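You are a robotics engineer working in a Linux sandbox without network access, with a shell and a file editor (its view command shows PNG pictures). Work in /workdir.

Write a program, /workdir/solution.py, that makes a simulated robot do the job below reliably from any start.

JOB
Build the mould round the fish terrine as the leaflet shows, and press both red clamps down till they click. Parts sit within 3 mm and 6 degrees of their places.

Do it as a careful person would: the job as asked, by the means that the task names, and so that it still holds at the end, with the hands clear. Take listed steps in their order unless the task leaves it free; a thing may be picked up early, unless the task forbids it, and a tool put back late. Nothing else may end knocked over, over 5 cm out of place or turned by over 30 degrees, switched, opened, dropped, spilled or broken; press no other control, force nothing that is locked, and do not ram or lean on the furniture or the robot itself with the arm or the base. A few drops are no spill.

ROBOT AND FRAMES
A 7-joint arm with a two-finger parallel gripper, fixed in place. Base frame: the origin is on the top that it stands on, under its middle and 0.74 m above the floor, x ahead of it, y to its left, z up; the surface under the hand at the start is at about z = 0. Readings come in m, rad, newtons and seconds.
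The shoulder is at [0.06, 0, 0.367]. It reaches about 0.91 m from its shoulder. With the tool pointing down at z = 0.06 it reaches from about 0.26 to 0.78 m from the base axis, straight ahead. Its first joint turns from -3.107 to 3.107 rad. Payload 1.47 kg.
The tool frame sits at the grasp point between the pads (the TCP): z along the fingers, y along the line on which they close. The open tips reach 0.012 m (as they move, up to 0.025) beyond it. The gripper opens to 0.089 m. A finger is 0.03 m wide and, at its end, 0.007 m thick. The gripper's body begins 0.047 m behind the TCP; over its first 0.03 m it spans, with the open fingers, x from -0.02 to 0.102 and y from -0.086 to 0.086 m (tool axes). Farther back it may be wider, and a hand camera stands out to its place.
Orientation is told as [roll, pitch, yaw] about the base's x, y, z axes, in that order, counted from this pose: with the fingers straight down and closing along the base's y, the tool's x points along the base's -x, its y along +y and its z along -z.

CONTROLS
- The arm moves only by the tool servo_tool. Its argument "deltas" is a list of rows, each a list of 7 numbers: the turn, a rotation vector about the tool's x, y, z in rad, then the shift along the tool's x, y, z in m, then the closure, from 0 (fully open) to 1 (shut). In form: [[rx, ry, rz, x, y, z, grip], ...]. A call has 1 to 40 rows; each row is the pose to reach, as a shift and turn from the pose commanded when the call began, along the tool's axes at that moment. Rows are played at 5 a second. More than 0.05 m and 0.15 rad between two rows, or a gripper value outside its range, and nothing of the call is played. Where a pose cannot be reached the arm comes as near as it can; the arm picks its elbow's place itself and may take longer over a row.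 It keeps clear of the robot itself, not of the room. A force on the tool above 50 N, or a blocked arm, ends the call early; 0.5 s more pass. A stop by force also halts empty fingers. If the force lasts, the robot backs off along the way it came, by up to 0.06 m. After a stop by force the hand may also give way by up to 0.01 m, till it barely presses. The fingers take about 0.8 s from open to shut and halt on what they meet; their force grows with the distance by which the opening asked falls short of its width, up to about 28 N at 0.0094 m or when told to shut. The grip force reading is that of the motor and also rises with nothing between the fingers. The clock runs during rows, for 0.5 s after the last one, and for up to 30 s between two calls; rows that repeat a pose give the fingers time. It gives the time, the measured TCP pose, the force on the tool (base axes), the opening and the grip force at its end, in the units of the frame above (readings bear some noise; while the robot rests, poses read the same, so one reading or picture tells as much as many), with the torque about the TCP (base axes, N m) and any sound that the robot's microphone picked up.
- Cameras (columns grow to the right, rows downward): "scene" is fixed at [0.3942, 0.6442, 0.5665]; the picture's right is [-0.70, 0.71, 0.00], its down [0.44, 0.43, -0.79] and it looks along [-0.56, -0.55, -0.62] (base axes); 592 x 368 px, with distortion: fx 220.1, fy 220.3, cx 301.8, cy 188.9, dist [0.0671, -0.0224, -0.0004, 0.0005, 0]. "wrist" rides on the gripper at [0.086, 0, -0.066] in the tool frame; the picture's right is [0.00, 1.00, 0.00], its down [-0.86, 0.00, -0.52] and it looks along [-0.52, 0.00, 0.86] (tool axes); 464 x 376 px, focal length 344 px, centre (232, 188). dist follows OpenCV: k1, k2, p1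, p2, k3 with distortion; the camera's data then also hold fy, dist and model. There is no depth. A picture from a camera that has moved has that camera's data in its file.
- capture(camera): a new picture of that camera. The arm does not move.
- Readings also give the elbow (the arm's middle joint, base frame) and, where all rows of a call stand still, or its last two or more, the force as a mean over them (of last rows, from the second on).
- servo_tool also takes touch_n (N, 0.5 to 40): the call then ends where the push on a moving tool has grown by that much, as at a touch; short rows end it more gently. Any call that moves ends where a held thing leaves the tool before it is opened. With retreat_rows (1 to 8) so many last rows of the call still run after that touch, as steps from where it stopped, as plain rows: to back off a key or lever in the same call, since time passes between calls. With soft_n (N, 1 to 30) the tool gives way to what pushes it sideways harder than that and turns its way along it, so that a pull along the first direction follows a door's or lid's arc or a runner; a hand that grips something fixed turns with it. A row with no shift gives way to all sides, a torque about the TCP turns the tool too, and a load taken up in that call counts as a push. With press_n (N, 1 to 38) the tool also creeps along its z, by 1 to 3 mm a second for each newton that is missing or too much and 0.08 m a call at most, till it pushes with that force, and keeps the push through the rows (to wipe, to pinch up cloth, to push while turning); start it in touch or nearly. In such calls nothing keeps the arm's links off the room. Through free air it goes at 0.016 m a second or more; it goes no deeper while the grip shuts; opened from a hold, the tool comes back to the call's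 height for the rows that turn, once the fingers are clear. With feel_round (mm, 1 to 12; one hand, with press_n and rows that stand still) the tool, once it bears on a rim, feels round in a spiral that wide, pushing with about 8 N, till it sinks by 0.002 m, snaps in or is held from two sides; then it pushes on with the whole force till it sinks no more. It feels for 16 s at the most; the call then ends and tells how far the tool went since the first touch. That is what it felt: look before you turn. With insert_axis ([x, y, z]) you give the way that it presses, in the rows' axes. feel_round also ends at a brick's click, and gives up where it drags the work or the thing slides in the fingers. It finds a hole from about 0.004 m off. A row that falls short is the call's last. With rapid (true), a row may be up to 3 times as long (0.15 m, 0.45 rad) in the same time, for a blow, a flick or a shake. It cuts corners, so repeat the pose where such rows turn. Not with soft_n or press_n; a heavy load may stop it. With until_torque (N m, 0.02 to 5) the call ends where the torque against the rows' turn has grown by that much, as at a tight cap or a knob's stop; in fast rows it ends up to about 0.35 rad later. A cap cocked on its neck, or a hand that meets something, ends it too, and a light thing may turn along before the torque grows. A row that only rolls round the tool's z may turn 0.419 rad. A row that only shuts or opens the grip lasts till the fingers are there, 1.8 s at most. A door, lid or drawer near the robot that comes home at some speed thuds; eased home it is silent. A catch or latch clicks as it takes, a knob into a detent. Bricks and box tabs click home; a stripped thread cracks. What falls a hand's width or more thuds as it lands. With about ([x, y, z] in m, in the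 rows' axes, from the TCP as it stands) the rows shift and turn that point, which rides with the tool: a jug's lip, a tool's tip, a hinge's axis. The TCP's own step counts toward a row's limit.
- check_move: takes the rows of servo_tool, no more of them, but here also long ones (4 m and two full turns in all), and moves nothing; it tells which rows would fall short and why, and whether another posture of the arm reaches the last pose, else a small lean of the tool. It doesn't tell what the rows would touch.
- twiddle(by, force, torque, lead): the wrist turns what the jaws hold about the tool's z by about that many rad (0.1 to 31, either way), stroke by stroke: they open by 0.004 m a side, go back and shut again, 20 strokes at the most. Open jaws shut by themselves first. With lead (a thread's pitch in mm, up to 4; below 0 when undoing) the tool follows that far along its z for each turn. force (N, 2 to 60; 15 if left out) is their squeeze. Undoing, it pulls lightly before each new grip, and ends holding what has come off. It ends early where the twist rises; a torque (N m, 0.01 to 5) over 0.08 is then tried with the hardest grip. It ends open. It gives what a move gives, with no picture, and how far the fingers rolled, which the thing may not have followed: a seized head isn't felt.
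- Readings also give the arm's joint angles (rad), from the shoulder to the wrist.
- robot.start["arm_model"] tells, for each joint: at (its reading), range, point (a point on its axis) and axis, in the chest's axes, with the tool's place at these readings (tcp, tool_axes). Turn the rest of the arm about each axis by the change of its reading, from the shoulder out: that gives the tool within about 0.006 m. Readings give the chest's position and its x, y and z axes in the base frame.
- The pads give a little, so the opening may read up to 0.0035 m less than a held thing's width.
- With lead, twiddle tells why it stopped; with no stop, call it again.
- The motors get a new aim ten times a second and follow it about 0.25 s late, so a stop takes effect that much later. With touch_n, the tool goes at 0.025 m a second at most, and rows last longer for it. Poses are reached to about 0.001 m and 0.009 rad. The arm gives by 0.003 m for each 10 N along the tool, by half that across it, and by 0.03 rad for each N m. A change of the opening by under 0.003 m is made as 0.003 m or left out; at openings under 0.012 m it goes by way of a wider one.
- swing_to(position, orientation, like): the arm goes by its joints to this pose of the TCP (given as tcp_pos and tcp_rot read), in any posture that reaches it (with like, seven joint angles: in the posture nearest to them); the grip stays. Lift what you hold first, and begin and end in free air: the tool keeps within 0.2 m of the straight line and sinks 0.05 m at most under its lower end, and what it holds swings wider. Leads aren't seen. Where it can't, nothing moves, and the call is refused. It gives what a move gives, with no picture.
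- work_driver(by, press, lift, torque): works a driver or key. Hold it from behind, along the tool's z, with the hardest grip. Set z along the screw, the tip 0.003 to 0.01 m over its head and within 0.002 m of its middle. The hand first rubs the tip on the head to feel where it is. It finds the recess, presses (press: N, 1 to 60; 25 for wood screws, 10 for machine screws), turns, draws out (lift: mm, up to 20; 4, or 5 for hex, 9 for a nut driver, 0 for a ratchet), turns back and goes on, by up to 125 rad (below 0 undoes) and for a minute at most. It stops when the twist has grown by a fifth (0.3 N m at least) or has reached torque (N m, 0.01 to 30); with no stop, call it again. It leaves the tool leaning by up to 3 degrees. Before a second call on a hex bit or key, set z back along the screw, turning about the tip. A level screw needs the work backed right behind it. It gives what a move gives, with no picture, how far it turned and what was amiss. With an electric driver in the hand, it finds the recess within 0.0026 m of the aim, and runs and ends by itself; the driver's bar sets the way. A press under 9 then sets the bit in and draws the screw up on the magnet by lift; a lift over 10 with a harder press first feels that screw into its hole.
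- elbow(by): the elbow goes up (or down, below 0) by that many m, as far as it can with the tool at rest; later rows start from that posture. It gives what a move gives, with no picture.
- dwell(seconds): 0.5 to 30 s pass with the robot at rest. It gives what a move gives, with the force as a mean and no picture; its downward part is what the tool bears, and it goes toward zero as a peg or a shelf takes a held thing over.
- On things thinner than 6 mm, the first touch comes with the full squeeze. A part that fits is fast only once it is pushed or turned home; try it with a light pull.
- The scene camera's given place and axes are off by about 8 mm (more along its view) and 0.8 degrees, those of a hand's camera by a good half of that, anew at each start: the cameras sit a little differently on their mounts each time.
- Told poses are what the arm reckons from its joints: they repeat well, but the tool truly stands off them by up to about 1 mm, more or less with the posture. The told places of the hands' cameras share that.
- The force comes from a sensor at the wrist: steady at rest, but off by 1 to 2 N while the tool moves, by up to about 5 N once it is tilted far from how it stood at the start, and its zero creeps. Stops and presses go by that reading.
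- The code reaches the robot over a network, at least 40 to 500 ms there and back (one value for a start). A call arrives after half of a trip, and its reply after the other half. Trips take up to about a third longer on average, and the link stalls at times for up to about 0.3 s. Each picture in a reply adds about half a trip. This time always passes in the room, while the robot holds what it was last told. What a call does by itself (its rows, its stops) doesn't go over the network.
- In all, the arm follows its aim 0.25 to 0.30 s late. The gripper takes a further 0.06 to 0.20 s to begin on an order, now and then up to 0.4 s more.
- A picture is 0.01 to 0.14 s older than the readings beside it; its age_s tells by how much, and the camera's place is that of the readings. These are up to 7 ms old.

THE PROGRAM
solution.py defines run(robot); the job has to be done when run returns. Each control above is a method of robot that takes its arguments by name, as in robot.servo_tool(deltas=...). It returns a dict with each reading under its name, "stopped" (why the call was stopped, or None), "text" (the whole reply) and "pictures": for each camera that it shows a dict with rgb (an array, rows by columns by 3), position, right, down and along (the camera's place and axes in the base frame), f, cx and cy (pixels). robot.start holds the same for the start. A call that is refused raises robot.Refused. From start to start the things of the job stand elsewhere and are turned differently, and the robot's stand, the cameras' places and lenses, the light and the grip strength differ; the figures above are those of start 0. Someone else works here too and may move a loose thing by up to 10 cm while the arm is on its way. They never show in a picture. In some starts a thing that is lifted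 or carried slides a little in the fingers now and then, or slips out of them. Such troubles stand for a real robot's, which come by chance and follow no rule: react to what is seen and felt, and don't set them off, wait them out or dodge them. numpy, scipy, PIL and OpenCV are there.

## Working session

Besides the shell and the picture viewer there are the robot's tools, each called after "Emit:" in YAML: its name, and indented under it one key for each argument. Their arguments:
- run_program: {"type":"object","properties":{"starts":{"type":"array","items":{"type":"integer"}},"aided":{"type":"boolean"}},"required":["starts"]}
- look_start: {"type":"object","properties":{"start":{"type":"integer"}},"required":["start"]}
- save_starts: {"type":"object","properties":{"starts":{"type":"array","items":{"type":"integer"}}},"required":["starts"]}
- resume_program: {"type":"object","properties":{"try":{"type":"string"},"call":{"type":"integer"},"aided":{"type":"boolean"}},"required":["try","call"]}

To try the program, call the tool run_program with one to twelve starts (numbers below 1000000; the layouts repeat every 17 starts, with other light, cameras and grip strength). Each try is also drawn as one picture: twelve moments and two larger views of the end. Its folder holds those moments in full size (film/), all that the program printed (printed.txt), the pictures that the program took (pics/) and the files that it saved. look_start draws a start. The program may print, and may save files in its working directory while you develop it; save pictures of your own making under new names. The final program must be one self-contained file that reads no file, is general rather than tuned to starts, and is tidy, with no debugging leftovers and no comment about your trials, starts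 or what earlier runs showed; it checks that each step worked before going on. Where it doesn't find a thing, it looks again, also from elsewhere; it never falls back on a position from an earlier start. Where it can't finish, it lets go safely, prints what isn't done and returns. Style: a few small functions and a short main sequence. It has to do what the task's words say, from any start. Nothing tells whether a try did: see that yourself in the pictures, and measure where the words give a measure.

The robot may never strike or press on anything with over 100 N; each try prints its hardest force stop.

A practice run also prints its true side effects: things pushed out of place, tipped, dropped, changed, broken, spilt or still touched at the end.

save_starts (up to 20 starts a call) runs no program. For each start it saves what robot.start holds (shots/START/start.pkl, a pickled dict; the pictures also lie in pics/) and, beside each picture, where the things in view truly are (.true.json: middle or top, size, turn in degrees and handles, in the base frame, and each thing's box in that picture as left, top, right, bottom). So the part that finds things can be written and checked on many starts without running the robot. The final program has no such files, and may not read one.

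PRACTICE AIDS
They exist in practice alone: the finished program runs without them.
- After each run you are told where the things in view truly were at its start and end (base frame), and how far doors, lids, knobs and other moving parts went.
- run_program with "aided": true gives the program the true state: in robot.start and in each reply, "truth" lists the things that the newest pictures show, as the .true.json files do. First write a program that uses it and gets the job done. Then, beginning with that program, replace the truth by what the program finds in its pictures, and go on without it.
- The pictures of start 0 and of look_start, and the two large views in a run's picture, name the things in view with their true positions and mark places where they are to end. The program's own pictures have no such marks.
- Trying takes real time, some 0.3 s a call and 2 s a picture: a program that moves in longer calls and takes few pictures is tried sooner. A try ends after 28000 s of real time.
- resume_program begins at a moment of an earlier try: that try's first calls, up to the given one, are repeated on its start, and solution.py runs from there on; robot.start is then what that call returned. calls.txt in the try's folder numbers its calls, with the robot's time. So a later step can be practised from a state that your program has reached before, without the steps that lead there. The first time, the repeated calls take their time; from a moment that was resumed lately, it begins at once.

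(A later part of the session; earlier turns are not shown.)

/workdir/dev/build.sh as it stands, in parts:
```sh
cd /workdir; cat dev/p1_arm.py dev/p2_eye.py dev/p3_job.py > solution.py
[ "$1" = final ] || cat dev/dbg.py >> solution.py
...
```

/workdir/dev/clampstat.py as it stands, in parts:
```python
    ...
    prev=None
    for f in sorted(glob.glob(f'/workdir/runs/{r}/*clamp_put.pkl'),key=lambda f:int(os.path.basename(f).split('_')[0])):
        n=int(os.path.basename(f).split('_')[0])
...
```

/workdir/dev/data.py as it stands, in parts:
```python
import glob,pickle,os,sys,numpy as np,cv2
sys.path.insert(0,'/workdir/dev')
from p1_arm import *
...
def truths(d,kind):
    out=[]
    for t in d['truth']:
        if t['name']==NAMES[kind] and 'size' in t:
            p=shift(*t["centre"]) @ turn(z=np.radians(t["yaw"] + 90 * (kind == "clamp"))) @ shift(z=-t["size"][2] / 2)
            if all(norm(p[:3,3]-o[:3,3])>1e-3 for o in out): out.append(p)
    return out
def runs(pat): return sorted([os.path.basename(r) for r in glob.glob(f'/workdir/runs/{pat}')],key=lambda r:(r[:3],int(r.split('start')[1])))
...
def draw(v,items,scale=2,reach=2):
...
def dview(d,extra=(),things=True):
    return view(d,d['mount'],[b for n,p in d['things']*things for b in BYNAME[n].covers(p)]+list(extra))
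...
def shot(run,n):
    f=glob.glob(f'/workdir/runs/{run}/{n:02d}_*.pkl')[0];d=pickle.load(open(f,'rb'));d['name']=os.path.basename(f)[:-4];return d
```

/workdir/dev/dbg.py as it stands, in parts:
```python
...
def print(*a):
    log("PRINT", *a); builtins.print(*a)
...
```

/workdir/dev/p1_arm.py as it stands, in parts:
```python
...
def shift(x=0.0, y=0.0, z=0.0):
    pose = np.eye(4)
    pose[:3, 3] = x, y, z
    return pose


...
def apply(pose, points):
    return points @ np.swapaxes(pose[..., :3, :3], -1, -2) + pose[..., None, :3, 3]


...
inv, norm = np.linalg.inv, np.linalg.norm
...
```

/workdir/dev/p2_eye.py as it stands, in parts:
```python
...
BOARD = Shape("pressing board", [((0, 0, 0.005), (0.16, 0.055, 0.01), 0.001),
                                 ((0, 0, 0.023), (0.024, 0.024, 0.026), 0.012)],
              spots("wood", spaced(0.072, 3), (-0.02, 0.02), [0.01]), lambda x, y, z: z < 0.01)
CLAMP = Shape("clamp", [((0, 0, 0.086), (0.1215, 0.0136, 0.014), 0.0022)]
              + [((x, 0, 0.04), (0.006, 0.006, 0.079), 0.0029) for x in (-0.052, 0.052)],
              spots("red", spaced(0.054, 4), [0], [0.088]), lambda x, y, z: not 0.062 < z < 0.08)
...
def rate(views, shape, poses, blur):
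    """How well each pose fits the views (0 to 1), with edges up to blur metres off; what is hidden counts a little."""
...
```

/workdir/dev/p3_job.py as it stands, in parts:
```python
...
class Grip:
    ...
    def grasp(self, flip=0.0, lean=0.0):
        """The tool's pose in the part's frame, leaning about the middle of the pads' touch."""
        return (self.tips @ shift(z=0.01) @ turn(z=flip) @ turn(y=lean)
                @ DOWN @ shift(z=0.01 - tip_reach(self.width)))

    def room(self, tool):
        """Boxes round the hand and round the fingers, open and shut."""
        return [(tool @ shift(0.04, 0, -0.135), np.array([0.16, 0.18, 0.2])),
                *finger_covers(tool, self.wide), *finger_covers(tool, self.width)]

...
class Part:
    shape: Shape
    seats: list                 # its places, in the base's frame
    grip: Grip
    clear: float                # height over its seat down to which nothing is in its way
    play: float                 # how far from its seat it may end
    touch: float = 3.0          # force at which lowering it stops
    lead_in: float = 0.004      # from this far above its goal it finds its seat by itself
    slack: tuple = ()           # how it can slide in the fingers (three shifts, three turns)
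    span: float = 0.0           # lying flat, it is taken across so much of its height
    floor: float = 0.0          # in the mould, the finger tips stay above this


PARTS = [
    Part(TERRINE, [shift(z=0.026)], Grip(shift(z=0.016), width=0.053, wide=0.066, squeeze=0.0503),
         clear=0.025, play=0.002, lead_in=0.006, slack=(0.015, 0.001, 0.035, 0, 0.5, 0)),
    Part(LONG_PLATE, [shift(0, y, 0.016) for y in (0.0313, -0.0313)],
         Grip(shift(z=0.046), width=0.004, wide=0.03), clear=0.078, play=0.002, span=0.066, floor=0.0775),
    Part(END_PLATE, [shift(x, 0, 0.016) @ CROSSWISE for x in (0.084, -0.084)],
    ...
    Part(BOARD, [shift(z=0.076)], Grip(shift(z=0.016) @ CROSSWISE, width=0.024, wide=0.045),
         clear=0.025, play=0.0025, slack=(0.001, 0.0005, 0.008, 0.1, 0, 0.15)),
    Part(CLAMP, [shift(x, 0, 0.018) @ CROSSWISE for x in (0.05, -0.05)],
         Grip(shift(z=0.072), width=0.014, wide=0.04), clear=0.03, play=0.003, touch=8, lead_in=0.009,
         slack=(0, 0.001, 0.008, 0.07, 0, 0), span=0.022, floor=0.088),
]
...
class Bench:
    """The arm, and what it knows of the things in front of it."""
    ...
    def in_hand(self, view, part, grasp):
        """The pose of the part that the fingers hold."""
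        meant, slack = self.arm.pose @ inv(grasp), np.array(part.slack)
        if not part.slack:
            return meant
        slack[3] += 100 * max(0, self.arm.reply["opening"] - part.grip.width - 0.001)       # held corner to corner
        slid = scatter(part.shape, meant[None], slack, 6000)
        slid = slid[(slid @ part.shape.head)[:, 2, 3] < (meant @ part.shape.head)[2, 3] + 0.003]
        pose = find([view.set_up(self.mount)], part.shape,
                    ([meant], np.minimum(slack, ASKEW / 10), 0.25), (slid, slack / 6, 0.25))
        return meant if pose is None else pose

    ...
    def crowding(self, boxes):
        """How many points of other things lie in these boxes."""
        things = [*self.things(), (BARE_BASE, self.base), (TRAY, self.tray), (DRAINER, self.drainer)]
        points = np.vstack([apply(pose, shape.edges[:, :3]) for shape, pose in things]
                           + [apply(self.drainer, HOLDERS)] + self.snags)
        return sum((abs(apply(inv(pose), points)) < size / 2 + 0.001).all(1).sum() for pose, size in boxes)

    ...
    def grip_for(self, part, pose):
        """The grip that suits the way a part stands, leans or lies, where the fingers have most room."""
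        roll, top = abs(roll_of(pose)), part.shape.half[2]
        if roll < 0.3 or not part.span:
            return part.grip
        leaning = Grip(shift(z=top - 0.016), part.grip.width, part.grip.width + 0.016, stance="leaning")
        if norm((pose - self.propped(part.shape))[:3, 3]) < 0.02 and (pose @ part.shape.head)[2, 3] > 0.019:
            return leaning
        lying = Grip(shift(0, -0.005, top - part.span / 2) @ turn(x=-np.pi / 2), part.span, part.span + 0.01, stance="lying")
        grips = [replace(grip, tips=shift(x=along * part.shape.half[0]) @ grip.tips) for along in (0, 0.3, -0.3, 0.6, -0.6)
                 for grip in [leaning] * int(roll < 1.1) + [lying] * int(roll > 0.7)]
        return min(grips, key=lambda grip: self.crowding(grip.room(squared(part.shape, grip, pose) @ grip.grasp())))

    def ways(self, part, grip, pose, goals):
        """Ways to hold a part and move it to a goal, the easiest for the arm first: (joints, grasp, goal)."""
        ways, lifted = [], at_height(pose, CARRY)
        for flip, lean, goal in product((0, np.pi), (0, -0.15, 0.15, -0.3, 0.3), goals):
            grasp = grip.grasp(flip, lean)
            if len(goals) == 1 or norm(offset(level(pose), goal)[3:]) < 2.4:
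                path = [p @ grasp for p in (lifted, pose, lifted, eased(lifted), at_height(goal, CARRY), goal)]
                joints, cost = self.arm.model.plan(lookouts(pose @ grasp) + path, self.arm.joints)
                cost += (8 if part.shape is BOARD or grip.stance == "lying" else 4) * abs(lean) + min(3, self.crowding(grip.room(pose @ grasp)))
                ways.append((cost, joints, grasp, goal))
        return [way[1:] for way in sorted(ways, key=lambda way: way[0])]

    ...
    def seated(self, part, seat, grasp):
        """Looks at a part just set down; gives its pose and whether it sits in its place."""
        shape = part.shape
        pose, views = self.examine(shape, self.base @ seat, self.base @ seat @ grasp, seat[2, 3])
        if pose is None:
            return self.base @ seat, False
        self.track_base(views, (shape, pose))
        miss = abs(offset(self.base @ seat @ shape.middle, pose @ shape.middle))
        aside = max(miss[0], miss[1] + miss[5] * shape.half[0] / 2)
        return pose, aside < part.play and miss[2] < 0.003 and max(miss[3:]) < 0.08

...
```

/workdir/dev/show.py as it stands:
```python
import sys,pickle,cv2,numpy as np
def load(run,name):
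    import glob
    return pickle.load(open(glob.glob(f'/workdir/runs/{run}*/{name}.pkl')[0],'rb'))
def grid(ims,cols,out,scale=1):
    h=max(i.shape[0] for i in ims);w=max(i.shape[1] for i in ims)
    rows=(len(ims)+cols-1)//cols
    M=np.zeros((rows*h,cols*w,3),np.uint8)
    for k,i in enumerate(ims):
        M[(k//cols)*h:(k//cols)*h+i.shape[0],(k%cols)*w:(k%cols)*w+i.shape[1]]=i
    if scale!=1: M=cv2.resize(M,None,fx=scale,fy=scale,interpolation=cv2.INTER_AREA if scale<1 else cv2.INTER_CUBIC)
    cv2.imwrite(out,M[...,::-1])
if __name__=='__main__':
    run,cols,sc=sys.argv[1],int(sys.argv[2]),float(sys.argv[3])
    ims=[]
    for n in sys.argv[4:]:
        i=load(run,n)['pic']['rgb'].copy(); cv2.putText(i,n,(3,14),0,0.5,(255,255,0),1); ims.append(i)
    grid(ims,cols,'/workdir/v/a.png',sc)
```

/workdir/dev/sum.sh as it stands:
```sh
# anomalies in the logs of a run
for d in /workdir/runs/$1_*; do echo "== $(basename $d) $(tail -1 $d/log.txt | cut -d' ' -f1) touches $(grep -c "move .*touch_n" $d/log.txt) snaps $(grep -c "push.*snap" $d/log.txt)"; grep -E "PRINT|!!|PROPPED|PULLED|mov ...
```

Emit:
resume_program:
  try: "033_start25"
  call: 258
  aided: true

```text
start 25: the program ran to its end; ended at 572 s after 5 calls; force stops 0; side effects: none; picture: runs/035_start25/film.png
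truly, at the start (base frame, m): mould base middle [0.491, 0.042, 0.016], turned -132.0 degrees; long side plate middle [0.657, 0.241, 0.037], turned -137.0 degrees; end plate middle [0.65, 0.333, 0.037], turned -137.0 degrees; long side plate middle [0.706, 0.188, 0.037], turned -137.0 degrees; end plate middle [0.565, 0.254, 0.037], turned -137.0 degrees; fish terrine middle [0.23, -0.088, 0.029], turned -135.0 degrees; pressing board middle [0.284, -0.142, 0.022], turned -135.0 degrees; bridge clamp middle [0.327, -0.186, 0.051], turned -45.0 degrees; bridge clamp middle [0.364, -0.222, 0.051], turned -45.0 degrees; terrine mould leaflet middle [0.672, -0.133, 0.133], turned -136.0 degrees; terrine tray middle [0.292, -0.151, 0.009], turned -135.0 degrees
truly, at the end (base frame, m): mould base middle [0.491, 0.042, 0.016], turned -132.0 degrees; long side plate middle [0.515, 0.021, 0.049], turned -132.0 degrees; end plate middle [0.436, -0.021, 0.049], turned 138.0 degrees; long side plate middle [0.468, 0.062, 0.049], turned -132.0 degrees; end plate middle [0.547, 0.105, 0.049], turned 139.0 degrees; fish terrine middle [0.492, 0.042, 0.051], turned -132.0 degrees; pressing board middle [0.494, 0.043, 0.094], turned -131.0 degrees; bridge clamp middle [0.327, -0.185, 0.051], turned -45.0 degrees; bridge clamp middle [0.525, 0.079, 0.064], turned 48.0 degrees; terrine mould leaflet middle [0.672, -0.133, 0.133], turned -136.0 degrees; plate drainer middle [0.657, 0.241, 0.01], turned -137.0 degrees; terrine tray middle [0.292, -0.15, 0.009], turned -135.0 degrees
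start [524.9  79.7 114.2] [0.6, -0.1, 1.1] [-0.01, 0.1, -0.01] 0.0141 None [('press', [0.492, 0.041, 0.094], 0), ('bridg', [0.524, 0.08, 0.064], 0)]
open [525.   79.5 113.2] [0.2, 0.0, 0.1] [0.02, 0.11, -0.01] 0.0256 None [('press', [0.494, 0.043, 0.094], 0), ('bridg', [0.525, 0.079, 0.064], 0)]
up [524.8  79.8 173.3] [0.8, 0.1, -0.9] [0.0, 0.14, -0.02] 0.0256 None [('press', [0.494, 0.043, 0.094], 0), ('bridg', [0.525, 0.079, 0.064], 0)]
```

```bash
cd /workdir; for r in runs/033_start* runs/023_start* runs/03[12]_start*; do echo "$(basename $r) $(grep -E "in hand|SEATED terrine|approach terrine" $r/log.txt | awk '/SEATED terrine/{print a; print b; print; exit} /approach/{a=$0} {b=$0}' | sed -E 's/^\[[^]]*\] *//; s/standing.*tool z//; s/tilt [^ ]*//; s/\[[-0-9. ]*\]$//; s/ +/ /g' | tr '\n' '|')"; done | cut -c1-260; for k in "long plate" "end plate" clamp; do echo $k; grep -h "SEATED $k" runs/033*/log.txt runs/023*/log.txt | sed -E 's/.*SEATED [a-z ]*\[ *([^]]*)\].*/\1/' | awk '{x=$1*1e3;y=$2*1e3; n++; sx+=x;sy+=y;xx+=x*x;yy+=y*y; if (x*x+y*y>3) printf "(%.1f %.1f) ",x,y} END{print "\n",n,sx/n,sy/n,sqrt(xx/n),sqrt(yy/n)}'; done
```

```text
033_start17 approach terrine err [-0.6 0. -0. ] -0.0 [ 0.21 0.21 -0.96] |in hand [ 0.0009 -0.0004 -0.009 0. 0.0021 -0. ] err [ 0.9 -0.9 -2.7] -0.3 |SEATED terrine [ 0.0001 -0.0001 -0. 0. 0. -0.0043] err [ 0.5 -0.2 0. ] -0.6 |
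033_start18 approach terrine err [-0.4 0.1 0. ] -0.0 [-0. 0. -1.] |in hand [ 0.0002 0.0001 0.0001 0. -0.0052 0. ] err [-0.6 -0.1 -0.4] -0.4 |SEATED terrine [ 0. 0.0003 0. 0. 0. -0.0039] err [-1.2 0.3 0. ] -0.5 |
033_start19 approach terrine err [-0.3 1.6 0. ] -0.3 [-0. -0. -1.] |in hand [-0.0007 0.0011 -0.0002 -0. -0.0049 -0. ] err [-1.3 0.9 -0.2] -0.1 |SEATED terrine [ 0.0005 0. -0. 0. 0. 0.0004] err [-1.1 0.9 0. ] -0.0 |
033_start20 approach terrine err [-0.7 -0.7 0. ] -0.3 [-0. -0.3 -0.96] |in hand [ 0.0005 0.0003 -0.003 0. -0.0261 -0. ] err [0.6 0.1 0.7] -0.6 |SEATED terrine [ 0.0006 -0.0012 0. 0. 0. 0.0021] err [ 0.1 -0.4 0. ] 0.5 |
033_start21 approach terrine err [-0.6 0.1 -0. ] -0.1 [-0.21 -0.21 -0.96] |in hand [-0.0049 -0.0005 -0.0104 0. 0.0104 -0. ] err [-5.4 -0.7 -1.5] -0.8 |!! NOT SEATED terrine [0.0055 0.0005 0. 0. 0. 0.0053] err [-0.3 -0. 0. ] 0.5 |
033_start22 approach terrine err [0.1 0.4 0. ] 0.3 [ 0.21 0.21 -0.96] |in hand [ 0.0001 0.0002 -0.0002 -0. 0.0028 -0. ] err [ 1.1 -0.1 -0.2] -0.3 |SEATED terrine [-0.0007 0.0002 0. 0. 0. -0.002 ] err [ 0.4 -0.2 0. ] -0.4 |
033_start23 approach terrine err [ 3.6 -0.8 0. ] -0.4 [ 0.21 0.21 -0.96] |in hand [-0.0009 0.0009 -0.0002 0. -0.0141 -0. ] err [2.3 0.1 0.1] 0.4 |SEATED terrine [-0.0019 -0.001 0. 0. 0. -0.0016] err [0.1 0.2 0. ] 0.4 |
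033_start24 approach terrine err [-0.1 -0.2 -0. ] -0.1 [-0.3 0. -0.96] |in hand [ 0.0003 -0.0004 -0.0011 -0. -0.0075 0. ] err [ 0.4 -0. -0.2] 0.3 |SEATED terrine [-0.0014 -0.0011 0. 0. 0. 0.0048] err [-0. -0.1 0. ] 0.5 |
033_start25 approach terrine err [-1.2 -0.4 -0. ] 0.1 [-0.21 -0.21 -0.96] |in hand [-0.0002 -0.0004 -0.0012 0. -0.0057 -0. ] err [-0.9 -0.7 -0.7] 0.3 |SEATED terrine [ 0.0017 0.0003 0. 0. 0. -0.0052] err [0.5 0.9 0. ] 0.1 |
033_start26 approach terrine err [ 0.1 -0.7 0. ] -0.3 [-0. -0.15 -0.99] |in hand [ 0.0003 0.0003 -0.0005 0. 0.0024 -0. ] err [-0.7 -0.3 0.4] -0.1 |SEATED terrine [ 0.0001 0.001 0. 0. 0. -0.006 ] err [-0.6 0.1 0. ] -0.5 |
023_start34 approach terrine err [-1.3 0.8 0. ] -0.2 lean 0.3 |in hand [ 0.001 -0.0006 -0.0138 -0. -0.0034 0. ] err [ 0.9 -0.4 -5. ] -0.3 |SEATED terrine [-0.0014 0.0011 0. 0. 0. 0.0049] err [-1. 1.3 0. ] -0.2 |
023_start35 approach terrine err [ 0.2 0.4 -0. ] -0.2 lean -0.0 |in hand [-0.0004 -0.0006 0.0006 0. 0.0043 -0. ] err [-0.1 0.6 0.5] -0.3 |SEATED terrine [-0.0004 -0.0002 0. 0. 0. -0.0005] err [ 0.1 -0.2 0. ] -0.3 |
023_start36 approach terrine err [-1.1 1.1 -0. ] -0.3 lean -0.0 |in hand [ 0.0001 0.0001 -0.0001 0. 0.0074 0. ] err [-1.1 0.3 -0.4] -0.3 |SEATED terrine [ 0. -0.0004 0. 0. 0. -0.0045] err [-1.3 0.4 0. ] -0.4 |
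023_start37 approach terrine err [-1.1 0.2 0. ] -0.8 lean -0.3 |in hand [-0.0009 -0.0004 -0.004 -0. 0.003 0. ] err [-1.7 -0.2 0.6] 0.2 |SEATED terrine [ 0.0015 0.0008 0. 0. 0. -0.016 ] err [-0.2 0.1 0. ] -0.5 |
023_start38 approach terrine err [-0.2 0.5 0. ] -0.5 lean 0.3 |in hand [ 0.0005 -0.0003 -0.0026 -0. -0.0095 0. ] err [0.1 0.7 0.5] 0.1 |SEATED terrine [ 0.0003 0.0004 -0. 0. 0. 0.0044] err [ 0.9 0.6 -0. ] 0.4 |
023_start39 approach terrine err [ 0.5 -0.3 0. ] -0.2 lean -0.3 |in hand [ 0.0001 -0.0002 -0.0083 -0. -0.0055 -0. ] err [ 0.1 -0.1 -0.2] -0.4 |SEATED terrine [-0.0006 0.0001 0. 0. 0. -0.0085] err [0.1 1.2 0. ] -0.7 |
023_start40 approach terrine err [1.3 0.9 0. ] 0.4 lean -0.3 |in hand [-0.0004 0.0003 0.0006 -0. 0.0027 -0. ] err [ 0.9 -0. 1.4] -0.4 |!! NOT SEATED terrine [ 0. -0. 0. 0. 0. -0.] err [-0.1 0.2 0. ] -0.6 |
023_start41 approach terrine err [-0.2 -0.1 0. ] -0.0 lean 0.3 |in hand [ 0.0006 0.0001 -0.001 0. 0.0006 0. ] err [-0.1 0.2 -0.4] 0.3 |SEATED terrine [-0.0009 -0.0003 0. 0. 0. -0.0021] err [ 0.3 -0.7 0. ] 0.3 |
023_start42 approach terrine err [-0.1 -0.8 0. ] 0.2 lean 0.3 |in hand [-0.0003 -0.0003 -0.0012 0. -0.0056 -0. ] err [ 0.1 -0.3 -1.3] 0.6 |SEATED terrine [0.0014 0.0005 0. 0. 0. 0.0021] err [ 0.9 -0.1 0. ] -0.5 |
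023_start43 approach terrine err [-0.2 0.1 -0. ] -0.2 lean -0.15 |in hand [ 0.0007 0.0004 -0.0002 -0. -0.0032 0. ] err [-0.2 0.5 -0.2] -0.3 |SEATED terrine [-0.0008 -0.0013 0. 0. 0. -0.0082] err [-0.3 -0.9 0. ] -0.6 |
023_start44 approach terrine err [ 0.7 -0.2 -0. ] -0.5 lean -0.3 |in hand [-0.001 0.0005 -0.0001 0. 0.0124 -0. ] err [-0.4 -0.4 0.3] -0.4 |SEATED terrine [-0.0005 -0.0011 0. 0. 0. -0.0074] err [-0.3 -0.9 0. ] -0.7 |
023_start45 approach terrine err [ 0.6 -1.5 -0. ] -0.1 lean -0.0 |in hand [-0.0002 -0.0005 -0.0013 0. -0.0011 0. ] err [-0.8 -1.7 -0. ] 0.1 |SEATED terrine [-0.0002 0.0007 0. 0. 0. -0.0064] err [-0.1 -1.6 0. ] -0.2 |
031_start36 approach terrine err [-1.1 1. -0. ] -0.3 [-0. -0. -1.] |in hand [-0.0004 -0.0004 0.0005 0. 0.0017 -0. ] err [-1.7 -0.4 0.3] 0.0 |SEATED terrine [ 0.0011 -0.0002 -0. 0. 0. 0.0049] err [-1.2 -0.5 0. ] 0.1 |
031_start37 approach terrine err [-0.5 0.5 0. ] -0.9 [-0. -0.3 -0.96] |in hand [-0.0007 0.0001 -0.0035 -0. 0.0064 -0. ] err [ 0.2 -0.2 0.9] -0.5 |SEATED terrine [ 0.0003 -0.0008 0. 0. 0. -0.0076] err [-0. 0.1 0. ] -1.1 |
031_start38 approach terrine err [-0.8 0.2 0. ] 0.0 [-0.21 -0.21 -0.96] |in hand [-0.0001 -0.0005 -0.0007 0. 0.0026 -0. ] err [ 0.6 0.2 -0.1] 0.0 |SEATED terrine [-0.0002 0.0005 0. 0. 0. 0.0102] err [0.3 0.6 0. ] -0.2 |
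031_start39 approach terrine err [ 0.8 -0. -0. ] 0.0 [ 0.21 0.21 -0.96] |in hand [ 0.004 -0.0006 -0.0024 -0. 0.2437 -0. ] err [ 9.3 -0.2 6.7] -0.5 |!! NOT SEATED terrine [-0.0098 -0.0002 0.0005 -0.0064 -0.0014 -0.003 ] err [0.1 0.8 0.5] -0.4 |
031_start40 approach terrine err [ 0.5 1.6 -0. ] 0.0 [ 0.21 0.21 -0.96] |in hand [-0.0001 -0.0006 -0.0011 -0. 0.0127 0. ] err [ 1.2 -0.7 -1.4] 0.3 |SEATED terrine [ 0.0017 -0.0001 -0. 0. 0. 0.0036] err [ 1.1 -0.8 0. ] 0.6 |
031_start41 approach terrine err [-0.1 -0.3 0. ] 0.1 [-0.3 -0. -0.96] |in hand [ 0.0019 -0.0002 -0.0013 0. -0.011 -0. ] err [ 0.5 -0.9 -1. ] 0.2 |SEATED terrine [-0.0013 0.0002 0. 0. 0. 0.0052] err [-0. -0.2 0. ] -0.3 |
032_start36 approach terrine err [-0.8 1.1 0. ] -0.3 [-0. -0. -1.] |in hand [ 0.0002 0.0003 -0.0005 0. 0.0029 -0. ] err [-0.9 0.6 -0.7] -0.1 |SEATED terrine [-0.0001 -0.0002 -0. 0. 0. 0.0049] err [-1.2 -0.3 0. ] 0.2 |
032_start39 approach terrine err [-0.1 0.1 -0. ] 0.1 [ 0.21 0.21 -0.96] |in hand [-0.0007 0.0001 -0.0004 -0. 0.0081 -0. ] err [-0.4 0.4 -0.8] -0.2 |SEATED terrine [ 0.0005 0.0002 0. 0. 0. -0.0015] err [0. 0.7 0. ] -0.3 |
032_start40 approach terrine err [-0.1 0.9 0. ] 0.1 [ 0.2 0.21 -0.96] |in hand [ 0.0005 -0.0006 -0.0007 0. 0.01 -0. ] err [ 0.5 -0.9 -0.9] 0.4 |SEATED terrine [ 0.0007 0.0001 0. 0. 0. -0.001 ] err [ 1.3 -0.5 0. ] 0.5 |
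032_start42 approach terrine err [-0.2 -0.8 0. ] 0.1 [-0.21 -0.21 -0.96] |in hand [ 0.001 -0.0006 -0.0011 0. -0.0124 0. ] err [ 1. -1. -0.6] 0.2 |SEATED terrine [ 0.0009 -0.0004 0. 0. 0. -0.0023] err [ 1.4 -0.4 0. ] 0.3 |
032_start45 approach terrine err [ 0.8 -1.6 0. ] -0.1 [-0. -0. -1.] |in hand [ 0.0001 -0.0002 -0.0011 -0. 0. -0. ] err [-0.5 -1.7 -0.3] 0.0 |SEATED terrine [-0.0003 -0.0001 0. 0. 0. -0.009 ] err [-0.1 -1.4 0. ] -0.4 |
long plate

 44 0.0136364 0.0272727 0.445176 0.361185
end plate

 44 0.00454545 0.0477273 0.390221 0.392834
clamp
(-1.2 13.0) (1.0 4.7) (0.3 3.3) (0.6 3.4) (-1.5 -2.1) 
 46 0.197826 0.454348 0.547921 2.19302
```

```bash
cd /workdir; grep -B7 -A6 "missed" runs/033_start26/log.txt | cut -c1-200; grep -h -B1 "picked" runs/033*/log.txt | grep -v picked | grep shut | awk '{print $3}' | sort | uniq -c; sh dev/sum.sh 033 120 | grep -v -E "move False|fingers met"
```

```text
[58|443s] SEATED end plate [-0.0002 -0.0003  0.      0.      0.      0.0002] err [ 0.6 -0.2  0. ] -0.1 tilt 0.0/0
[58|449s]   ways [1.1 1.5 1.5] 6.5
[60|466s]     fit pressing board 2 0.91 [0.2975 0.1721 0.004 ] 1.57 0.0
[61|473s]     fit pressing board 1 0.83 [0.2975 0.1723 0.004 ] 1.568 0.0
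[61|473s] approach pressing board err [ 0.2 -1.5 -0. ] -0.1 tilt 0.0/0 standing [0.    0.    0.016] tool z [ 0. -0. -1.] [ 0.8  0.  -0.2  2.9  0.   0.2 -2.5]
[61|476s]   move True {'touch_n': 4} [-0.0007 -0.0001  0.0002] 0.0448  None
[61|478s]   shut 0.0 [-0.1, 0.2, 0.2]
[61|478s] PRINT the fingers missed the pressing board; trying again
[67|504s]     fit pressing board 6 0.71 [0.245  0.2114 0.004 ] 1.598 0.0
[67|504s]     fit pressing board 6 0.75 [0.246  0.2122 0.0077] 1.593 0.056
[67|504s] seek pressing board err [0.4 0.  0. ] 0.5 tilt 0.0/0
[67|514s]   ways [1.2 1.5 1.6] 5.2
[69|529s]     fit pressing board 2 0.9 [0.246  0.2113 0.004 ] 1.594 0.0
[70|536s]     fit pressing board 1 0.8 [0.2463 0.2115 0.004 ] 1.592 0.0
      4 0.0038
      3 0.0039
     28 0.004
      4 0.0041
      1 0.0103
      8 0.0139
      8 0.014
      3 0.0141
      3 0.0147
      1 0.0235
      5 0.0236
      2 0.0237
      2 0.0238
      1 0.066
== 033_start17 [88|766s] touches 19 snaps 2
[47|360s] PRINT the end plate slipped out; trying again
== 033_start18 [90|698s] touches 18 snaps 2
== 033_start19 [222|1416s] touches 36 snaps 1
[52|309s] PRINT the long plate slipped out; trying again
[105|754s] !! NOT SEATED clamp [-0.0012  0.013  -0.0021  0.1083 -0.0066  0.002 ] err [ 0.8  0.7 -1. ] -0.0 tilt 6.2/6
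[222|1416s] PRINT Stopped: the clamp does not come to sit in its place. Not done: clamp.
== 033_start20 [85|797s] touches 19 snaps 2
[29|189s] PULLED [0.044  0.0004]
== 033_start21 [128|1050s] touches 32 snaps 2
[29|180s] PULLED [ 0.0171 -0.0169]
[36|250s] !! NOT SEATED terrine [0.0055 0.0005 0.     0.     0.     0.0053] err [-0.3 -0.   0. ] 0.5 tilt 0.0/0
[46|353s] PRINT the long plate slipped out; trying again
[74|578s] PROPPED long plate
== 033_start22 [116|931s] touches 31 snaps 0
[29|172s] PULLED [ 0.0063 -0.0064]
[46|342s] PRINT the long plate slipped out; trying again
[89|710s] !! NOT SEATED clamp [0.001  0.0047 0.     0.     0.     0.0019] err [ 0.3 -3.7  1.5] 0.0 tilt 0.0/6
[98|776s] !! NOT SEATED clamp [0.0003 0.0033 0.     0.     0.     0.0009] err [ 1.6 -4.9  1.5] 0.0 tilt 0.0/7
[107|842s] !! NOT SEATED clamp [0.0006 0.0034 0.     0.     0.     0.0014] err [ 0.8 -4.4  1.5] 0.0 tilt 0.0/7
[116|930s] PRINT Stopped: a clamp does not click. Not done: clamp, clamp.
== 033_start23 [85|746s] touches 19 snaps 2
[29|177s] PULLED [ 0.0319 -0.0303]
== 033_start24 [79|647s] touches 18 snaps 2
== 033_start25 [79|680s] touches 18 snaps 2
== 033_start26 [88|722s] touches 19 snaps 2
[61|478s] PRINT the fingers missed the pressing board; trying again
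```

```bash
cd /workdir; cp dev/p3_job.py dev/p3_033.py; python - <<'E'
p='dev/p3_job.py'; s=open(p).read()
def rep(a,b):
    global s
    assert s.count(a)==1,(s.count(a),a); s=s.replace(a,b)
rep("""    floor: float = 0.0          # in the mould, the finger tips stay above this
""","""    floor: float = 0.0          # in the mould, the finger tips stay above this
    leans: tuple = (4, 4)       # what it costs to lean the hand back, and forward so that it sees less of the part
""")
rep("clear=0.025, play=0.002, lead_in=0.006,","clear=0.025, play=0.0018, lead_in=0.006,")
rep("slack=(0.001, 0.0005, 0.008, 0.1, 0, 0.15)),","slack=(0.001, 0.0005, 0.008, 0.1, 0, 0.15), leans=(8, 8)),")
rep("""touch=8, lead_in=0.009,
         slack=(0, 0.001, 0.008, 0.07, 0, 0), span=0.022, floor=0.088),""","""touch=8, lead_in=0.007,
         slack=(0, 0.001, 0.022, 0, 0, 0), span=0.022, floor=0.0915, leans=(4, 14)),""")
rep("""slack[3] += 100 * max(0, self.arm.reply["opening"] - part.grip.width - 0.001)       # held corner to corner""",
"""slack[3] += np.clip(400 * (self.arm.reply["opening"] - part.grip.width - 0.0002), 0, 0.6)    # corner to corner""")
rep("""        if roll < 0.3 or not part.span:
            return part.grip
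""","""        if roll < 0.3 and not self.snags or not part.span:
            return part.grip
""")
rep("""        grips = [replace(grip, tips=shift(x=along * part.shape.half[0]) @ grip.tips) for along in (0, 0.3, -0.3, 0.6, -0.6)
                 for grip in [leaning] * int(roll < 1.1) + [lying] * int(roll > 0.7)]
""","""        kinds = [part.grip] if roll < 0.3 else [leaning] if roll < 0.7 else [leaning, lying] if roll < 1.1 else [lying]
        grips = [replace(grip, tips=shift(x=along * part.shape.half[0]) @ grip.tips)
                 for along in (0, 0.3, -0.3, 0.6, -0.6) for grip in kinds]
""")
rep("""                cost += (8 if part.shape is BOARD or grip.stance == "lying" else 4) * abs(lean) + min(3, self.crowding(grip.room(pose @ grasp)))
""","""                cost += (8 if grip.stance == "lying" else part.leans[lean > 0]) * abs(lean)
                cost += min(3, self.crowding(grip.room(pose @ grasp)))
""")
rep("aside = max(miss[0], miss[1] + miss[5] * shape.half[0] / 2)","aside = np.hypot(miss[0], miss[1] + miss[5] * shape.half[0] / 4)")
open(p,'w').write(s)
E
cat > dev/t_inhand.py <<'E'
import sys; sys.path.insert(0,'/workdir/dev')
from data import *
exec(open('/workdir/dev/p3_job.py').read())
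from types import SimpleNamespace as NS
from multiprocessing import Pool
def one(a):
    r,f=a
    d=pickle.load(open(f,'rb'))
    ts=[t for t in d['truth'] if t['name']=='bridge clamp' and 'size' in t]
    if not ts: return
    T=d['tool']; t=min(ts,key=lambda t:norm(np.array(t['centre'])-T[:3,3]))
    if t['tilt']>10: return
    lean=np.arcsin(T[2,0]); part=PARTS[-1]
    gs=[part.grip.grasp(0,l) for l in (0,-.15,.15,-.3,.3)]
    g=max(gs,key=lambda g:(T@inv(g))[2,2]); li=[0,-.15,.15,-.3,.3][[x is g for x in gs].index(True)]
    b=NS(arm=NS(pose=T,reply=dict(opening=d['opening'])),mount=d['mount'])
    P=Bench.in_hand(b,dview(d),part,g)
    c=apply(P,np.array([[0,0,.0465]]))[0]; e=P[:3,:3].T@(c-t['centre'])*1e3
    c0=apply(T@inv(g),np.array([[0,0,.0465]]))[0]; e0=P[:3,:3].T@(c0-t['centre'])*1e3
    return r,os.path.basename(f),li,round(lean,2),e.round(1),round(e0[2],1),d['opening']
jobs=[(r,f) for r in runs('0[23]*') for f in sorted(glob.glob(f'/workdir/runs/{r}/*clamp_put.pkl'))]
with Pool(os.cpu_count()) as p: res=[x for x in p.map(one,jobs) if x]
E=np.array([x[4] for x in res]); print(len(E),E.mean(0),E.std(0))
for x in res:
    if abs(x[4][2])>2.5 or abs(x[4][1])>1.5 or x[5]>7: print(*x)
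E
nproc; OMP_NUM_THREADS=1 python dev/t_inhand.py
```

```text
2
147 [ 0.0973 -0.1327 -0.9306] [0.7518 0.8643 3.4235]
020_start2 101_clamp_put.pkl 0 0.0 [ 0.6 -1.4 -2.7] -1.3 0.014
020_start2 102_clamp_put.pkl 0 0.0 [ 0.9 -0.9 -3.1] -1.8 0.014
020_start2 90_clamp_put.pkl 0 -0.0 [ 0.2 -0.9 -2.8] -1.9 0.014
020_start2 97_clamp_put.pkl 0 -0.0 [ 0.5 -1.6 -1.6] -1.3 0.014
022_start3 78_clamp_put.pkl 0 -0.0 [-0.8 -0.6 -2.9] -1.4 0.0141
023_start35 76_clamp_put.pkl 0 0.0 [ 0.6 -0.  -2.9] -1.2 0.0141
023_start36 76_clamp_put.pkl 0 -0.0 [ 0.1 -1.7 -2.4] -1.7 0.014
023_start36 82_clamp_put.pkl 0 -0.0 [ 0.7 -1.  -2.9] -0.6 0.014
023_start36 83_clamp_put.pkl 0 -0.0 [ 0.3 -0.8 -2.6] -1.1 0.014
023_start38 81_clamp_put.pkl 0 -0.0 [ 0.  -0.1  2.6] 4.5 0.0141
023_start38 88_clamp_put.pkl 0 0.0 [ 0.2 -0.5  2.9] 5.3 0.0141
023_start38 89_clamp_put.pkl 0 -0.0 [ 0.1 -0.5  2.9] 5.7 0.0141
023_start40 83_clamp_put.pkl 0 0.0 [ 0.5 -1.9 -0.2] -0.2 0.014
023_start41 80_clamp_put.pkl 0 0.0 [ 0.8 -0.3 -2.7] 4.3 0.014
023_start43 69_clamp_put.pkl 0 0.0 [ 0.2 -0.4 -2.8] -1.3 0.014
023_start43 76_clamp_put.pkl 0 -0.0 [0.  0.4 4.4] 5.3 0.014
023_start43 77_clamp_put.pkl 0 -0.0 [ 0.8 -0.8 -4.1] 5.2 0.014
023_start44 69_clamp_put.pkl 0 0.0 [-0.   0.2 -3.9] 10.7 0.0139
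023_start44 70_clamp_put.pkl 0 -0.0 [ 0.3 -0.2 -4.3] 11.0 0.0139
031_start37 199_clamp_put.pkl 0 -0.0 [ 0.8  0.  -1.8] 10.7 0.0192
031_start38 246_clamp_put.pkl 0 -0.0 [-2.1  0.1 -2. ] 12.2 0.0144
031_start38 247_clamp_put.pkl 0 0.0 [-2.6  0.2 -0.5] 12.2 0.0144
031_start41 110_clamp_put.pkl 0 -0.0 [ 1.2 -1.2 -3.5] 2.3 0.014
031_start41 128_clamp_put.pkl 0 0.0 [ 1.1 -0.8 -1. ] 10.8 0.0144
031_start41 129_clamp_put.pkl 0 -0.0 [ 0.9 -0.9 -1.2] 11.1 0.0144
032_start39 201_clamp_put.pkl 0.3 0.3 [1.5 0.7 3.4] 3.0 0.014
032_start42 145_clamp_put.pkl 0 0.0 [ 0.  -1.6 -2.1] 7.4 0.014
033_start17 78_clamp_put.pkl 0 0.0 [ 0.1 -0.2 -2.6] -0.9 0.0139
033_start19 100_clamp_put.pkl 0 0.0 [-0.3  0.2 -2.1] 18.6 0.014
033_start19 101_clamp_put.pkl 0 0.0 [ 0.   1.4 -1.1] 18.4 0.014
033_start19 102_clamp_put.pkl 0 -0.0 [ 0.1  4.9 -1.6] 17.3 0.014
033_start19 103_clamp_put.pkl 0 -0.0 [-0.3  4.4 -1.6] 17.6 0.014
033_start19 90_clamp_put.pkl 0 -0.0 [ 0.8 -0.9 -6.2] -0.6 0.014
033_start19 97_clamp_put.pkl 0 -0.0 [ 0.6 -0.9 -2.3] 18.3 0.014
033_start19 98_clamp_put.pkl 0 -0.0 [ 1.2 -0.9 -0.5] 18.5 0.014
033_start19 99_clamp_put.pkl 0 0.01 [ 0.3 -0.2  0. ] 18.6 0.014
033_start20 76_clamp_put.pkl 0 -0.0 [ 0.  -0.2 -2.7] -1.2 0.014
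033_start22 102_clamp_put.pkl 0.3 0.3 [  0.6  -0.3 -14.1] 10.7 0.0141
033_start22 103_clamp_put.pkl 0.3 0.3 [ 0.6  0.1 -8.6] 10.4 0.0141
033_start22 104_clamp_put.pkl 0.3 0.3 [ 0.3  0.7 10.5] 10.5 0.0141
033_start22 105_clamp_put.pkl 0.3 0.3 [ 0.8 -0.2 10.8] 10.8 0.0141
033_start22 111_clamp_put.pkl 0.3 0.3 [-1.7  1.5 -3. ] 4.2 0.0141
033_start22 112_clamp_put.pkl 0.3 0.3 [-1.1  1.   4.1] 4.1 0.0141
033_start22 113_clamp_put.pkl 0.3 0.3 [-1.1 -0.8 12.9] 4.6 0.0141
033_start22 114_clamp_put.pkl 0.3 0.29 [-1.   0.3  4.2] 4.2 0.0141
033_start22 84_clamp_put.pkl 0.3 0.3 [ 1.4 -0.3 -8. ] 2.1 0.0141
033_start22 86_clamp_put.pkl 0.3 0.31 [  0.7  -0.4 -17.4] 2.1 0.0141
033_start22 93_clamp_put.pkl 0.3 0.3 [0.9 0.6 4.1] 4.1 0.0141
033_start22 94_clamp_put.pkl 0.3 0.3 [1.1 0.1 9.3] 9.3 0.0141
033_start22 95_clamp_put.pkl 0.3 0.3 [0.9 0.5 9.5] 9.5 0.0141
033_start22 96_clamp_put.pkl 0.3 0.3 [1.3 0.5 8.8] 8.8 0.0141
033_start25 69_clamp_put.pkl 0 0.0 [ 0.8 -0.6 -2.8] -0.5 0.0141
033_start26 78_clamp_put.pkl 0 -0.0 [-0.3 -0.1 -2.7] -0.2 0.014
```

```bash
cd /workdir; cat > dev/t_ov.py <<'E'
import sys; sys.path.insert(0,'/workdir/dev')
from data import *
ims=[]
for r,n in [('033_start19',90),('033_start19',97),('033_start22',84),('033_start22',102),('023_start36',82),('033_start25',69)]:
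    d=shot(r,n); T=d['tool']
    P=min(truths(d,'clamp'),key=lambda p:norm(p[:3,3]-T[:3,3]))
    v=dview(d,things=False); im=draw(v,[(CLAMP,P)],3); ims.append(im[150:,450:950]); print(rate([v],CLAMP,P[None],0.001))
grid(ims,6,'/workdir/v/a.png',0.65)
E
python dev/t_ov.py
```

```text
[0.1023]
[0.3277]
[0.3534]
[0.2848]
[0.3306]
[0.3785]
```

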